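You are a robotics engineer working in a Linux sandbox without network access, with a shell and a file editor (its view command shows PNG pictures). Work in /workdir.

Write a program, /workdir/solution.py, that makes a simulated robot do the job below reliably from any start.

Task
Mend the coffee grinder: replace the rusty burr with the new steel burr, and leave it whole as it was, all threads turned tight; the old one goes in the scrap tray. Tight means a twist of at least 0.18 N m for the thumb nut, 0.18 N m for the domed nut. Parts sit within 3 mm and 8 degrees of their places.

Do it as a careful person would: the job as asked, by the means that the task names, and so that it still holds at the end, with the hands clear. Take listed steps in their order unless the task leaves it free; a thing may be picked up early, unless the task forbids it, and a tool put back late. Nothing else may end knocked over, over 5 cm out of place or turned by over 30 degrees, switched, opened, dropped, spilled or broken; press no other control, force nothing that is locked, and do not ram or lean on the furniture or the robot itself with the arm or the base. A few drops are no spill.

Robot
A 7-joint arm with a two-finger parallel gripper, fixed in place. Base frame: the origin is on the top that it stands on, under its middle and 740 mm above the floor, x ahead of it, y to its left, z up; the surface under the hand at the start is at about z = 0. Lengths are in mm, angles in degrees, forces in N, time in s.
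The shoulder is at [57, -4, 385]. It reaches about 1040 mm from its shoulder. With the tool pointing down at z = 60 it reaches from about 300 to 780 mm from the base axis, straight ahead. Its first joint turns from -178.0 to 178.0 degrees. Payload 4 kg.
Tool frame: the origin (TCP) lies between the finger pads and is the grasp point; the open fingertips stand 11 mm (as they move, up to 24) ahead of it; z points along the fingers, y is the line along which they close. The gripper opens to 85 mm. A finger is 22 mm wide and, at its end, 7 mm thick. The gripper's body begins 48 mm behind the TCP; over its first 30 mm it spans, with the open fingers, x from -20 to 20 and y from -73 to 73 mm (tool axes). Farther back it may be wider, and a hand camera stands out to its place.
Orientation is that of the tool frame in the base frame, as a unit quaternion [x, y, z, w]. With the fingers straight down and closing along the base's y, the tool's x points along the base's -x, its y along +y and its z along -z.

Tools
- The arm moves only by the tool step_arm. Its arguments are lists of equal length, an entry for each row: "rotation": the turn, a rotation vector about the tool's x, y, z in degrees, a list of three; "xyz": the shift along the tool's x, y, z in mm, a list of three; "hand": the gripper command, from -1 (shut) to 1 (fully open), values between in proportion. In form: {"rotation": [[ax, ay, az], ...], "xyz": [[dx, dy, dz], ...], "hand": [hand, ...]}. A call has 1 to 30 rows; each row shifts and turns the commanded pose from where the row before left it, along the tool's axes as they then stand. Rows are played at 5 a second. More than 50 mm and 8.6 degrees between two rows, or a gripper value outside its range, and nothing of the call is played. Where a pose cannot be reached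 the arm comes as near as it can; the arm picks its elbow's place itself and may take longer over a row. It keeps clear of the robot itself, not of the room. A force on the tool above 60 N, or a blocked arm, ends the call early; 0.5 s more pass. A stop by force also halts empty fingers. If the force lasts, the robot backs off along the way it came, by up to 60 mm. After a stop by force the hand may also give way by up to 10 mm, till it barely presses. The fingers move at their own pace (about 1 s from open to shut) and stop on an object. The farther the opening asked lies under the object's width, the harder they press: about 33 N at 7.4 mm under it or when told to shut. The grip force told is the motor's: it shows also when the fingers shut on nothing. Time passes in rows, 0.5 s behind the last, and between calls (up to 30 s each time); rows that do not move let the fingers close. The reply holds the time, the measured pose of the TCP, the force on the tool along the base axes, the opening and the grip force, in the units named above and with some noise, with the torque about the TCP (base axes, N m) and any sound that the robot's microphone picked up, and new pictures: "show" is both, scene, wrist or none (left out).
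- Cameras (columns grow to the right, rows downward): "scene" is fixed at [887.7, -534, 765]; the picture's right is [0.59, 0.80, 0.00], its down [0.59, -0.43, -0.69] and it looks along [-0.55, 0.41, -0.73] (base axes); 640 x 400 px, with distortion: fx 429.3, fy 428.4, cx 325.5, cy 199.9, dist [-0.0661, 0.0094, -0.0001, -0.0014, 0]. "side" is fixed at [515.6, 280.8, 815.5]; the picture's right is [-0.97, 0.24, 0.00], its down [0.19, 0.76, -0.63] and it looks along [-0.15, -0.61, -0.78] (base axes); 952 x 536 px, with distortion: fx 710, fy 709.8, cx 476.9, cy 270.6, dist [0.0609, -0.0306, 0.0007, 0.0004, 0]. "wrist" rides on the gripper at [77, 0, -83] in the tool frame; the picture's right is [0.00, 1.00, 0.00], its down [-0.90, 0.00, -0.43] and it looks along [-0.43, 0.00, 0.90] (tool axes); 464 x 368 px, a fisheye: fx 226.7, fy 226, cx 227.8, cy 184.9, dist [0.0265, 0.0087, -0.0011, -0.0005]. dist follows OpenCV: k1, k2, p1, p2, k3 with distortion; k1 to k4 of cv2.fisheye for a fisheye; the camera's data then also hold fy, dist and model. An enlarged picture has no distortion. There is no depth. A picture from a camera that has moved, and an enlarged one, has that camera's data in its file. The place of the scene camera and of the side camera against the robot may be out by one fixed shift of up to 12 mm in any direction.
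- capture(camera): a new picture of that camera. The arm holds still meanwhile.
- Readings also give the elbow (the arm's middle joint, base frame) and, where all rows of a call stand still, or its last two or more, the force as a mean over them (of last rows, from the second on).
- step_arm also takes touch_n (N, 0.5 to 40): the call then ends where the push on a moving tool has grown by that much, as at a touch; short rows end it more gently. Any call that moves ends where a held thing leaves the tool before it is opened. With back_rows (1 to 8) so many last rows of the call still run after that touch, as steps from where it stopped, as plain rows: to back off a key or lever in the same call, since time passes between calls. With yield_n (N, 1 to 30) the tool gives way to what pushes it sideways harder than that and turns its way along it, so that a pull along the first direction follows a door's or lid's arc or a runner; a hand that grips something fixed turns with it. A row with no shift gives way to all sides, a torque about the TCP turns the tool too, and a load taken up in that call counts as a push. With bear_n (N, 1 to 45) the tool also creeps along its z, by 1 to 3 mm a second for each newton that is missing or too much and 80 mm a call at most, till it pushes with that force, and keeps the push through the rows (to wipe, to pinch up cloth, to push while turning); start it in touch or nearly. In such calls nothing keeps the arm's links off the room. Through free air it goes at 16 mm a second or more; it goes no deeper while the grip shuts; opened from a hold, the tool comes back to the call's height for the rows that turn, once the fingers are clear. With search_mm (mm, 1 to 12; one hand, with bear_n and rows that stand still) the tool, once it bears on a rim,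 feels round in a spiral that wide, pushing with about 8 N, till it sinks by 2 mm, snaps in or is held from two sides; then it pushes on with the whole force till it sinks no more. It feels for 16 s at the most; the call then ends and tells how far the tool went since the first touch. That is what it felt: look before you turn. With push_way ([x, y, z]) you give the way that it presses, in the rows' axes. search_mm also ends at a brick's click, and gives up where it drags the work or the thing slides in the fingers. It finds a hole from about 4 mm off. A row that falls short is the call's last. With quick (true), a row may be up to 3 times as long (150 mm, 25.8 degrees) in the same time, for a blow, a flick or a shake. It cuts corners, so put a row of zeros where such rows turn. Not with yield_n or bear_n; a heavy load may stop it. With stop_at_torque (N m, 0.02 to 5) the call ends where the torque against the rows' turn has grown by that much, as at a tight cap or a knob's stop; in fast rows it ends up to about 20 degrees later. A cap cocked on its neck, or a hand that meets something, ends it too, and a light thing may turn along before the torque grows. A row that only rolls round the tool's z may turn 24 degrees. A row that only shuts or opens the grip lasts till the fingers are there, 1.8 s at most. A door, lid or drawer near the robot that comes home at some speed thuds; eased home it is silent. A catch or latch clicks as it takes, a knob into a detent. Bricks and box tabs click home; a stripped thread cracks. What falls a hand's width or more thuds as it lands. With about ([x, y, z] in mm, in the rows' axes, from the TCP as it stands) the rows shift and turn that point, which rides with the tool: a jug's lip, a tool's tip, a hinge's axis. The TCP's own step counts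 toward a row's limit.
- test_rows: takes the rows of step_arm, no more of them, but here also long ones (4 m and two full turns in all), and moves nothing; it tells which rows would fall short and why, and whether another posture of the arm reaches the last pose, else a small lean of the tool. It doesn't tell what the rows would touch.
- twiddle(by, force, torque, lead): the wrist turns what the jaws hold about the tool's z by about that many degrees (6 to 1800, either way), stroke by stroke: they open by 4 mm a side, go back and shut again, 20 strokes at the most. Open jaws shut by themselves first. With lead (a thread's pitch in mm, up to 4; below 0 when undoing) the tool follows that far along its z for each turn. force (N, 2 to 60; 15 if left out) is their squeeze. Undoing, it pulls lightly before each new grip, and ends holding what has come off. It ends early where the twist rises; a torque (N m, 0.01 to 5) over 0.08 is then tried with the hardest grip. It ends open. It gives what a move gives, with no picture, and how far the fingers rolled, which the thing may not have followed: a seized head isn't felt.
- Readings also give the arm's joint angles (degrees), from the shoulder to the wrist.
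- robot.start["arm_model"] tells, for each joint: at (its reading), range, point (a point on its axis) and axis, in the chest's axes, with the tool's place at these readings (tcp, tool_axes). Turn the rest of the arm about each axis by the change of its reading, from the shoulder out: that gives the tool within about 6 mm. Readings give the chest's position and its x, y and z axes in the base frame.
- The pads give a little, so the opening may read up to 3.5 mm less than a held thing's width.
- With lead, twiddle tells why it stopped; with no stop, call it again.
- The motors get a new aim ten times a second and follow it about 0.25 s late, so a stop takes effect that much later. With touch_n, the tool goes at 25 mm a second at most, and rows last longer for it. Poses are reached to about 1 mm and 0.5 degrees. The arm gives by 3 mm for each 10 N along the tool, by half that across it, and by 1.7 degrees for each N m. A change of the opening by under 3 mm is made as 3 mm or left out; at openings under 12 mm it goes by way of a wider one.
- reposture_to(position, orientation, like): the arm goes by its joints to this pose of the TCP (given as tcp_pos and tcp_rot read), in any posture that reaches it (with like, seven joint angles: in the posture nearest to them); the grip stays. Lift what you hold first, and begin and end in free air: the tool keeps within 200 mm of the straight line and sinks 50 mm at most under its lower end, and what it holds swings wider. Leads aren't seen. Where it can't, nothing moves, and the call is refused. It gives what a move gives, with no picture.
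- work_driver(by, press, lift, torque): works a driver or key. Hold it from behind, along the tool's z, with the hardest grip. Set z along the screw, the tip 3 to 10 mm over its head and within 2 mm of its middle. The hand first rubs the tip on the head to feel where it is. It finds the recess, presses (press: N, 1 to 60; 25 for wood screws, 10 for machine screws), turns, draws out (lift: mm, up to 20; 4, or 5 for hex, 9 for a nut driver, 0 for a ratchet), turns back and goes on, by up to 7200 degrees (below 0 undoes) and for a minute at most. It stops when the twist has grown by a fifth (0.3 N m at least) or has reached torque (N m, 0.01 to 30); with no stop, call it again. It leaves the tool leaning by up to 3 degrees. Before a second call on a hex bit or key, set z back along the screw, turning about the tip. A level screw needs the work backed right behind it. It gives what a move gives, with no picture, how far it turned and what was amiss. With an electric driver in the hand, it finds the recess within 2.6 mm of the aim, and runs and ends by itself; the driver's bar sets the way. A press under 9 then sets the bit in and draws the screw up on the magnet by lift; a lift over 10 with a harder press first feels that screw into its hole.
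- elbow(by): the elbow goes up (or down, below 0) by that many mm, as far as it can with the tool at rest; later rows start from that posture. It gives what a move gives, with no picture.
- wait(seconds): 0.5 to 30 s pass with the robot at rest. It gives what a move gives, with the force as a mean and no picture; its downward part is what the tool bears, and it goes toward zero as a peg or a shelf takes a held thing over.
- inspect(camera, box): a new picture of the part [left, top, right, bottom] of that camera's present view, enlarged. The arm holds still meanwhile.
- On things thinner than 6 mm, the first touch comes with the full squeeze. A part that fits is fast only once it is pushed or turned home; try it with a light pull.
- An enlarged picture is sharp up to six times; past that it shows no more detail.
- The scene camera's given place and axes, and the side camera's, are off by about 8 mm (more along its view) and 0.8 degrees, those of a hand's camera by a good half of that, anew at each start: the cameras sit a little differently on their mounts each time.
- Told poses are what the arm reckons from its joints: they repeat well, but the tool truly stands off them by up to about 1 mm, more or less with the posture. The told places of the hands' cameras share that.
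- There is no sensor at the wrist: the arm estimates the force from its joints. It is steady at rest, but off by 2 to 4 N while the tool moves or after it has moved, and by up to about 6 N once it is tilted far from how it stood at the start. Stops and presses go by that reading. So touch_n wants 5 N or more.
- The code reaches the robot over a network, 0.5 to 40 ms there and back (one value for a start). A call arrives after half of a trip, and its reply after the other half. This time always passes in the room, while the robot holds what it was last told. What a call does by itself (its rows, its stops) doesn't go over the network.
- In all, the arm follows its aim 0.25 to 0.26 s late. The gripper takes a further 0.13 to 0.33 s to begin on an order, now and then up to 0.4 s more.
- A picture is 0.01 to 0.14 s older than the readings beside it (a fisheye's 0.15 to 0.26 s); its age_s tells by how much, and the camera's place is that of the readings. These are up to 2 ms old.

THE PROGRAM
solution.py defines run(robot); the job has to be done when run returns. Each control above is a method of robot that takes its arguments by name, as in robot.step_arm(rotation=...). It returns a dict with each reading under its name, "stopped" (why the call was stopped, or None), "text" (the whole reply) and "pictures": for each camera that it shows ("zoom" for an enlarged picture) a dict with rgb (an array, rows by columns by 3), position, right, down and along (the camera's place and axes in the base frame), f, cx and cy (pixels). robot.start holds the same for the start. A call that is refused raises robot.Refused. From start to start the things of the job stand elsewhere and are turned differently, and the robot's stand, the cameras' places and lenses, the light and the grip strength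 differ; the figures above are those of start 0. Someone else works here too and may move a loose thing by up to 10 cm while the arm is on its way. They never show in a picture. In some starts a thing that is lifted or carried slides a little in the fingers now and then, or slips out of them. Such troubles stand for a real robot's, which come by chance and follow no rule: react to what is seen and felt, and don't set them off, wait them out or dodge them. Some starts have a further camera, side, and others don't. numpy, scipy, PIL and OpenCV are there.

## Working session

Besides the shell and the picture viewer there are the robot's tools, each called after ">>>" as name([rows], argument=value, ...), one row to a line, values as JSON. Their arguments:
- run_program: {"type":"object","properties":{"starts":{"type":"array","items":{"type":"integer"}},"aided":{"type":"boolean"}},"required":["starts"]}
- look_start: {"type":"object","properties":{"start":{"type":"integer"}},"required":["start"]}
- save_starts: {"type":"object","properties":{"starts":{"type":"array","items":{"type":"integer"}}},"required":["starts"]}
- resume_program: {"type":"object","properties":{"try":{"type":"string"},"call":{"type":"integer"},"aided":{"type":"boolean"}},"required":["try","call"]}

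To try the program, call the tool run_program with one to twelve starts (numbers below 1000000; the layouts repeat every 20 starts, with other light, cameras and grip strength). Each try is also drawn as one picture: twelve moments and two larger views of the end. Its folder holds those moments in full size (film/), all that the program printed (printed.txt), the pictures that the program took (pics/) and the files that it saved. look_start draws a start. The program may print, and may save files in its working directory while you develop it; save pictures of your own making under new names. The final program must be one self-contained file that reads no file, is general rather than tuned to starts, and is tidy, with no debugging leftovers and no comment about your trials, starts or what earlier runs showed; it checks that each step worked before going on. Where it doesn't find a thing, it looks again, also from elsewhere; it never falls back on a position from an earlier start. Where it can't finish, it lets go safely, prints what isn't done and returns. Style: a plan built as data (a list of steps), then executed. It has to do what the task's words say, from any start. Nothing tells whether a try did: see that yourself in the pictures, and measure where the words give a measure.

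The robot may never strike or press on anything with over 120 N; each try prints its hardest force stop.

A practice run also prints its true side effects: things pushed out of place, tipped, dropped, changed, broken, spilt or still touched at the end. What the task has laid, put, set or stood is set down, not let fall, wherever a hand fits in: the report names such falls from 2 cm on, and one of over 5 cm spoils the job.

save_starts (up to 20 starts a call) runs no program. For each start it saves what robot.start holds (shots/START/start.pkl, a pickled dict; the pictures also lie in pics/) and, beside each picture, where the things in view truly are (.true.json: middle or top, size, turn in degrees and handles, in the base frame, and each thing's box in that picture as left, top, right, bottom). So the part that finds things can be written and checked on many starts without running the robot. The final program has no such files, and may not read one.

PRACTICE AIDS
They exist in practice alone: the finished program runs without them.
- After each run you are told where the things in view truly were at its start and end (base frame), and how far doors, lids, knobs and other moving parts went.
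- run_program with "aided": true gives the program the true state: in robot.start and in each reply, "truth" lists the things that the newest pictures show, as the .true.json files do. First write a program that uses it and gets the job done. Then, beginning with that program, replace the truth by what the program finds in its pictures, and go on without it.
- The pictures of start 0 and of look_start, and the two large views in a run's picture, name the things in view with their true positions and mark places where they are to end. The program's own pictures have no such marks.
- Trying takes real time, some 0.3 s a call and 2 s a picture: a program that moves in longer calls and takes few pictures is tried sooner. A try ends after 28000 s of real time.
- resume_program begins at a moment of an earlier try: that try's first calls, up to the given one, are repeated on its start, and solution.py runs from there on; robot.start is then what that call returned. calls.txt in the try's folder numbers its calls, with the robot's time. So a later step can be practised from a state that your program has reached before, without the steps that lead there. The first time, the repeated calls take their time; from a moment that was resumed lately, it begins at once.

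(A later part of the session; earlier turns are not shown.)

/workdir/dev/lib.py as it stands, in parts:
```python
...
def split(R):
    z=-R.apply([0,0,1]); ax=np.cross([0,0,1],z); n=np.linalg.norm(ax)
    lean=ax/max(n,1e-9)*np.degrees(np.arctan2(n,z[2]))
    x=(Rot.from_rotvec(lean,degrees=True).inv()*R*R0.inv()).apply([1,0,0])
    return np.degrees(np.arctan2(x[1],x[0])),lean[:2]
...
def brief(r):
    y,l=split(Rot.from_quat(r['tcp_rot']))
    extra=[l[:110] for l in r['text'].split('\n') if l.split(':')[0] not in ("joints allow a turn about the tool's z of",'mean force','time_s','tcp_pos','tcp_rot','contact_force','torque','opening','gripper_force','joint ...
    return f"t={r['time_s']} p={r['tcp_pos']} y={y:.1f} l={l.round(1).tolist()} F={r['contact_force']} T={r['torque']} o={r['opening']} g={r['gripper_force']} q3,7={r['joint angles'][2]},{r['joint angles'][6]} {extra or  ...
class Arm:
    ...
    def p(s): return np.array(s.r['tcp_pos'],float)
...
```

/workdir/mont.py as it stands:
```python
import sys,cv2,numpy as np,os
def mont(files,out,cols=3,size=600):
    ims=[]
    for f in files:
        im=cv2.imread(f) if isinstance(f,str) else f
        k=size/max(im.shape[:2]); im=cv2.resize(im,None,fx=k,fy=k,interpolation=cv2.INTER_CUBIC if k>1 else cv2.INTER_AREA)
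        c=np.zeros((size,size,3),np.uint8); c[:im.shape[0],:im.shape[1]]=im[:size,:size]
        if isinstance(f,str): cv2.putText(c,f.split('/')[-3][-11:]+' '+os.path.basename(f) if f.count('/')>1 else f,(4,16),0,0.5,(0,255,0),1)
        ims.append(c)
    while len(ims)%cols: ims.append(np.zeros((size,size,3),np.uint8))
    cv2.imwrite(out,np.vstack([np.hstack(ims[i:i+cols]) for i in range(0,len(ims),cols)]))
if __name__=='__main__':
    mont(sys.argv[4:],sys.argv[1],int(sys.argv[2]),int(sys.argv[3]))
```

```bash
cd /workdir; cat > data.py <<'E'
import pickle,glob,numpy as np,cv2
from mont import mont
def logs(run):
    out={}
    for d in sorted(glob.glob(f'runs/{run}_start*'),key=lambda d:int(d.split('start')[1])):
        try: out[int(d.split('start')[1])]=pickle.load(open(d+'/log.pkl','rb'))
        except Exception as e: print(d,e)
    return out
def bgr(p): return np.ascontiguousarray(np.asarray(p['rgb'])[...,::-1]).astype(np.uint8)
E
python3 -c "
from data import *
L=logs('007')
ims=[]
for s in (1,5,11,16):
    ims+=[bgr(e['pic']) for e in L[s] if e['tag'] in('over','cal')]
print([i.shape for i in ims[:5]],L[1][1]['pic']['rgb'].dtype,L[1][1]['pic']['f'])
mont(ims,'v/a.png',5,390)
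"
```

```text
[(368, 464, 3), (464, 464, 3), (464, 464, 3), (464, 464, 3), (464, 464, 3)] uint8 452.8
```

View /workdir/v/a.png

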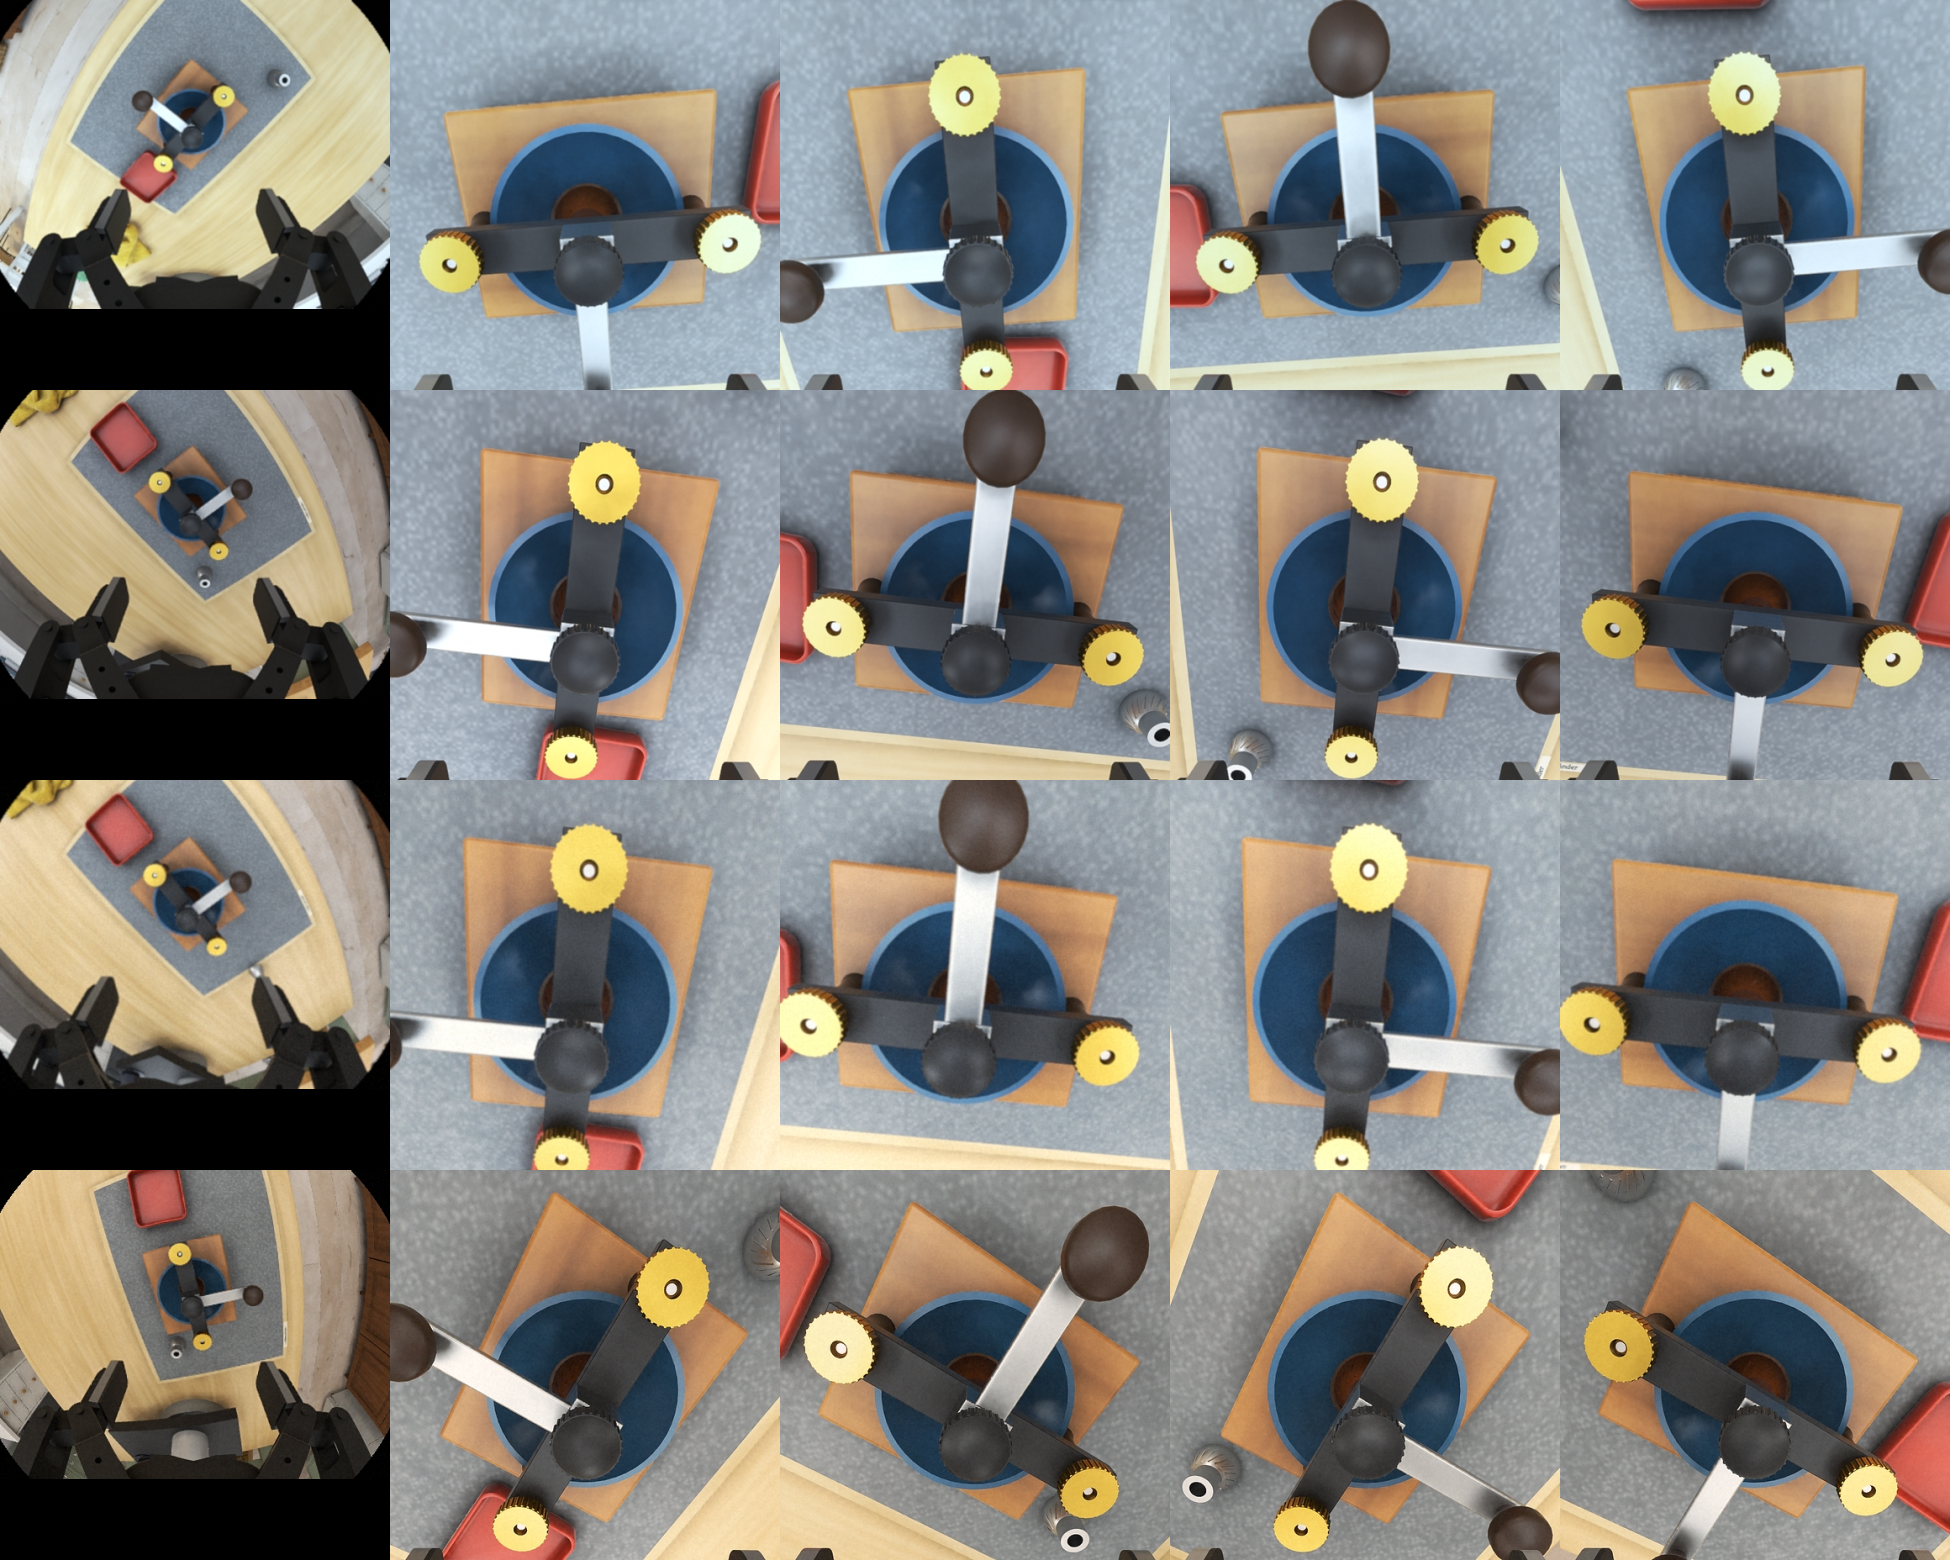

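```bash
cd /workdir; mkdir -p src; cat > src/a_geom.py <<'E'
import cv2
import numpy as np
from scipy.ndimage import gaussian_filter1d
from scipy.spatial.transform import Rotation as Rot

# ---------------------------------------------------------------- geometry (mm, degrees)

UP = np.array([0.0, 0.0, 1.0])


def wrap(angle):
    return (angle + 180.0) % 360.0 - 180.0


def unit(v):
    v = np.asarray(v, float)
    return v / np.maximum(np.linalg.norm(v, axis=-1, keepdims=True), 1e-9)


def heading(angle):
    return np.array([np.cos(np.radians(angle)), np.sin(np.radians(angle)), 0.0])


def bearing(v):
    return float(np.degrees(np.arctan2(v[1], v[0])))


def angle_between(a, b):
    return float(np.degrees(np.arccos(np.clip(unit(a) @ unit(b), -1.0, 1.0))))


def frame(shift=(0, 0, 0), turn=(0, 0, 0)):
    """A 4x4 pose from a shift and a rotation vector."""
    pose = np.eye(4)
    pose[:3, :3] = cv2.Rodrigues(np.radians(np.asarray(turn, float)))[0]
    pose[:3, 3] = shift
    return pose


def inv(pose):
    return np.linalg.inv(pose)


def apply(pose, points):
    return np.asarray(points, float) @ pose[:3, :3].T + pose[:3, 3]


def shifted(pose, by):
    return frame(by) @ pose


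def turned(pose, turn, about=None):
    """The pose turned by a base-frame rotation vector about a point (its own origin by default)."""
    about = pose[:3, 3] if about is None else np.asarray(about, float)
    return frame(about, turn) @ frame(-about) @ pose


def swing(a, b):
    """The rotation vector of the shortest turn that takes direction a to direction b."""
    return unit(np.cross(a, b)) * angle_between(a, b)


def tilt_of(pose):
    return angle_between(pose[:3, 2], UP)


E
cat > src/b_view.py <<'E'
# ---------------------------------------------------------------- pictures and outline fitting

class View:
    """One picture with its camera; `mount` corrects the told place of the camera."""

    def __init__(self, picture, mount=np.eye(4)):
        self.rgb = np.asarray(picture["rgb"], np.float32)
        axes = np.column_stack([picture["right"], picture["down"], picture["along"]])
        self.told = frame(picture["position"], Rot.from_matrix(axes).as_rotvec(degrees=True))
        self.pose = self.told @ mount
        self.focal = np.array([picture["f"], picture.get("fy", picture["f"])], float)
        self.centre = np.array([picture["cx"], picture["cy"]], float)
        self.model = picture.get("model")
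        self.dist = picture.get("dist")
        self.seen = np.ones(self.rgb.shape[:2], np.uint8)

    @property
    def eye(self):
        return self.pose[:3, 3]

    def project(self, points):
        local = (np.asarray(points, float) - self.eye) @ self.pose[:3, :3]
        xy = local[..., :2] / np.maximum(local[..., 2:], 1e-3)
        r = np.maximum(np.linalg.norm(xy, axis=-1, keepdims=True), 1e-9)
        if self.model == "fisheye":
            a = np.arctan(r)
            xy = xy / r * a * (1 + sum(k * a ** (2 * i + 2) for i, k in enumerate(self.dist)))
        elif self.model == "radial":
            r2 = np.minimum(r, 1.5) ** 2
            xy = xy * (1 + self.dist[0] * r2 + self.dist[1] * r2 ** 2)
        return xy * self.focal + self.centre

    def scale(self, point):
        """Pixels to the millimetre at a point."""
        return self.focal[0] / np.linalg.norm(point - self.eye)

    def sample(self, pixels, image=None):
        image = self.rgb if image is None else image
        flat = np.clip(pixels.reshape(-1, 2), -9, 9999).astype(np.float32)
        grid = np.resize(flat, (len(flat) // 1024 + 1, 1024, 2))
        values = cv2.remap(image, grid, None, cv2.INTER_LINEAR, borderMode=cv2.BORDER_REPLICATE)
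        return values.reshape(-1, *image.shape[2:])[:len(flat)].reshape(*pixels.shape[:-1], *image.shape[2:])

    def shows(self, pixels):
        size = np.array(self.seen.shape[::-1])
        inside = np.all((pixels > 2) & (pixels < size - 3), axis=-1)
        at = np.clip(pixels, 0, size - 1).round().astype(int)
        return inside & (self.seen[at[..., 1], at[..., 0]] > 0)

    def hide(self, corners):
        """Marks the convex hull of these points as standing in front of all else."""
        hull = cv2.convexHull(np.clip(self.project(corners), -9999, 9999).round().astype(np.int32))
        cv2.fillConvexPoly(self.seen, hull, 0)


def ramp(value, low, high):
    return np.clip((value - low) / (high - low), 0.0, 1.0)


def tones(rgb):
    """Colour measures that grow inside an outline of that tone."""
    r, g, b = np.moveaxis(rgb, -1, 0)
    total = r + g + b + 30.0
    light = np.log(total) / 3
    return {"blue": (b - r) / total, "warm": (r - b) / total, "red": (r - g) / total,
            "light": light, "dark": -light}


class Outline:
    """Points on the visible edges of a shape, each with its tangent, outward way and tone."""

    def __init__(self, shape, view, pose):
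        eye = apply(inv(pose), view.eye)
        pieces = shape(eye)
        points, along, outward = (np.vstack([piece[i] for piece in pieces]) for i in range(3))
        tone = np.concatenate([[piece[3]] * len(piece[0]) for piece in pieces])
        pixels = view.project(apply(pose, points))
        keep = view.shows(pixels)
        self.view, self.points, self.tone, self.pixels = view, points[keep], tone[keep], pixels[keep]
        self.along = unit(view.project(apply(pose, self.points + 0.05 * along[keep])) - self.pixels)
        normal = self.along[:, ::-1] * [1, -1]
        out = view.project(apply(pose, self.points + 0.05 * outward[keep])) - self.pixels
        self.normal = normal * np.where(np.sum(normal * out, axis=1) < 0, -1, 1)[:, None]

    def edges(self, reach):
        """Edge strength (0..1) along each normal, up to `reach` pixels either way, and its exact place."""
        steps = np.arange(-reach - 4, reach + 5)
        line = self.pixels[:, None] + steps[None, :, None] * self.normal[:, None]
        colour = np.mean([self.view.sample(line + k * self.along[:, None]) for k in (-2, -1, 0, 1, 2)], axis=0)
        level = gaussian_filter1d(colour.mean(axis=2), 2.0, axis=1)
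        slope = np.linalg.norm(gaussian_filter1d(colour, 0.9, axis=1, order=1), axis=2) / (level + 40.0)
        left, mid, right = slope[:, 3:-5], slope[:, 4:-4], slope[:, 5:-3]
        peak = (mid > left) & (mid >= right)
        place = steps[4:-4] + np.clip(0.5 * (right - left) / np.maximum(2 * mid - left - right, 1e-9), -0.5, 0.5)
        strength = peak * np.maximum(mid - 0.02, 0.0) / (mid + 0.05)
        for name, measure in tones(colour).items():
            rows = self.tone == name
            step = (measure[rows, 2:-6] + measure[rows, 1:-7] - measure[rows, 6:-2] - measure[rows, 7:-1]) / 2
            strength[rows] *= ramp(step, 0.0, 0.04)
        return strength, place


def fit(scene, spread, reach, rounds=7):
    """Fits outlines to picture edges.

    scene(x) lists (view, shape, pose) for the parameters x; `spread` is their expected size about 0 and
    `reach` how many pixels off the outlines may start. Returns x and the share of the outlines that lies on edges.
    """
    spread = np.asarray(spread, float)
    x = np.zeros(len(spread))
    share = 0.0

    def offsets(outlines, values):
        return np.concatenate([np.sum((view.project(apply(pose, o.points)) - o.pixels) * o.normal, axis=1)
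                               for o, (view, _, pose) in zip(outlines, scene(values))])

    for turn in range(rounds):
        outlines = [Outline(shape, view, pose) for view, shape, pose in scene(x)]
        if sum(len(o.points) for o in outlines) < 12:
            return x, 0.0
        span = int(max(reach * 0.5 ** turn, 3))
        strength, place = (np.vstack(part) for part in zip(*(o.edges(span) for o in outlines)))
        slopes = np.column_stack([offsets(outlines, x + 0.01 * step) * 100 for step in np.diag(spread)])
        move = best_move(strength, slopes, x / spread, span) if span > 4 else np.zeros(len(x))
        rows = np.arange(len(place))
        for width in np.geomspace(max(span / 4, 1.5), max(span / 10, 0.8), 5):
            miss = place - (slopes @ move)[:, None]
            weights = strength / (1 + (miss / width) ** 2) ** 2
            best = weights.argmax(axis=1)
            weight = weights[rows, best] / max(width, 1.0) ** 2
            normal = slopes.T @ (slopes * weight[:, None]) + np.eye(len(x))
            move = np.linalg.solve(normal, slopes.T @ (weight * place[rows, best]) - x / spread)
        x = x + move * spread
        share = float(np.mean(np.max(ramp(strength, 0.0, 0.3) * (np.abs(miss) < 1.3), axis=1)))
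    scene(x)
    return x, share


def best_move(strength, slopes, start, span):
    """A seeded random search for the parameter step that puts most outline points on edges."""
    random = np.random.default_rng(0)
    rows = np.arange(0, len(slopes), len(slopes) // 300 + 1)
    shape = np.linalg.cholesky(np.linalg.inv(slopes.T @ slopes / len(slopes) / (span / 2.5) ** 2 + np.eye(len(start))))
    moves = np.zeros((1, len(start)))
    for size in (1.0, 0.4, 0.15):
        blur = max(span * size / 7, 0.8)
        field = gaussian_filter1d(strength[rows], blur, axis=1, mode="constant") * blur * 2.5
        field = np.pad(np.minimum(field, 0.8), ((0, 0), (1, 1)))
        tries = moves[random.integers(len(moves), size=3000)]
        moves = np.vstack([moves, tries + random.normal(size=tries.shape) @ shape.T * size])
        at = np.clip((moves @ slopes[rows].T).round().astype(int) + span + 1, 0, 2 * span + 2)
        score = field[np.arange(len(rows)), at].mean(axis=1) - 0.005 * np.sum((moves + start) ** 2, axis=1)
        moves = moves[np.argsort(-score)[:12]]
    return moves[0]


E
cat > src/c_shapes.py <<'E'
# ---------------------------------------------------------------- shapes of the parts

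def facing(eye, points, normal):
    return np.sum(unit(eye - points) * normal, axis=-1)


def ring(eye, radius, z, tone, centre=(0, 0), when=None, gap=1.5):
    """A level circle; when(top, side) picks its points by how a top face and a side face there face the eye."""
    a = np.linspace(0, 2 * np.pi, int(np.clip(2 * np.pi * radius / gap, 20, 120)), endpoint=False)
    out = np.column_stack([np.cos(a), np.sin(a), 0 * a])
    points = radius * out + [*centre, z]
    keep = np.ones(len(a), bool) if when is None else when(facing(eye, points, UP), facing(eye, points, out))
    return points[keep], np.cross(UP, out)[keep], out[keep], tone


def line(start, end, outward, tone, gap=2.0):
    start, end = np.asarray(start, float), np.asarray(end, float)
    count = max(int(np.linalg.norm(end - start) / gap), 2)
    points = start + (np.arange(count)[:, None] + 0.5) / count * (end - start)
    return points, np.tile(unit(end - start), (count, 1)), np.tile(np.asarray(outward, float), (count, 1)), tone


E
cat > devv.py <<'E'
import glob
exec(''.join(open(f).read() for f in sorted(glob.glob('/workdir/src/*.py'))),globals())
from data import *
def draw(view,items,k=2,im=None,mask=False):
    if im is None:
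        im=cv2.resize(view.rgb[...,::-1].astype(np.uint8),None,fx=k,fy=k,interpolation=cv2.INTER_CUBIC)
        if mask:
            m=cv2.resize(view.seen,None,fx=k,fy=k,interpolation=cv2.INTER_NEAREST)
            im[m==0]=im[m==0]*0.6+np.array([100,0,100])
    for shape,pose in items:
        o=Outline(shape,view,pose)
        if not len(o.points): continue
        st,pl=o.edges(3)
        ok=np.max(st*(np.abs(pl)<1.3),axis=1)>0.12
        for p,g in zip(o.pixels,ok):
            q=(p+0.5)*k-0.5
            cv2.circle(im,(int(q[0]*16),int(q[1]*16)),20,(0,255,0) if g else (0,0,255),-1,cv2.LINE_AA,4)
    return im
def ortho(view,pose,z,half,res=0.25):
    g=np.arange(-half,half,res); X,Y=np.meshgrid(g,-g)
    P=apply(pose,np.stack([X,Y,0*X+z],-1))
    return view.sample(view.project(P))[...,::-1].astype(np.uint8).copy()
E
cat > t1.py <<'E'
from devv import *
L=logs('007')
def tr(s):
    t=[x for x in L[s][0]['truth'] if x['name']=='bridge bar'][0]
    return frame([*t['centre'][:2],0],[0,0,t['yaw']])
def nuts(eye):
    o=[]
    for x in (-62,62):
        o+=[ring(eye,3.2,140,'dark',(x,0),gap=0.6),ring(eye,12.6,140,'light',(x,0),gap=0.7)]
    return o
ims=[];M={}
for s in L:
    V=[View(e['pic']) for e in L[s] if e['tag']=='cal']; G=tr(s)
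    def scene(x):
        m=frame(x[:3],x[3:6])
        for v in V: v.pose=v.told@m
        return [(v,nuts,G@frame([x[6],x[7],0])) for v in V]
    x,q=fit(scene,[4,4,4,.5,.5,.5,.5,.5],32)
    print(s,x.round(2),round(q,2)); M[s]=frame(x[:3],x[3:6])
    if s in(1,16):
        ims+=[draw(V[0],[(nuts,G@frame([x[6],x[7],0]))])]
        for z in (69,100):
            a=np.mean([ortho(v,G,z,90) for v in V],axis=0).astype(np.uint8); ims.append(a)
pickle.dump(M,open('M.pkl','wb'))
mont(ims,'v/a.png',3,640)
E
time python3 t1.py
```

```text
1 [-3.06 -2.84 -1.28 -0.57  0.83  0.    0.29  0.18] 0.47
2 [-4.13 -0.41 10.29 -0.79 -0.24  0.22  0.33  0.22] 0.43
3 [ 3.16  2.84  4.8  -0.25 -0.13 -0.02 -0.08  0.04] 0.44
4 [-0.25 -4.48 -1.88 -0.75 -0.32 -0.3   0.39 -0.19] 0.45
5 [ 0.87 -0.66 -1.04 -0.37 -0.14 -0.31 -0.15  0.  ] 0.51
8 [ 1.24  2.68  5.49  0.31 -0.25  0.45 -0.74 -0.57] 0.47
10 [ 2.2  -5.78 -0.74 -0.47 -0.57 -0.23 -0.45  0.37] 0.52
11 [ 4.14 -3.81  6.97 -0.05  0.25 -0.1   0.24 -0.05] 0.41
14 [ 0.38  0.74 -2.5  -0.24 -0.21  0.41  0.97 -0.1 ] 0.52
16 [-4.5  -2.3   3.49 -0.37  1.47 -0.04  0.07  0.04] 0.59
17 [ 3.2   5.88 -0.97  0.33 -0.28 -0.21 -0.61  0.55] 0.53
19 [ 3.42 -8.75 -7.45 -0.46 -0.14 -0.61  0.31 -0.26] 0.54
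real	0m3.030s
user	0m4.489s
sys	0m0.467s
```

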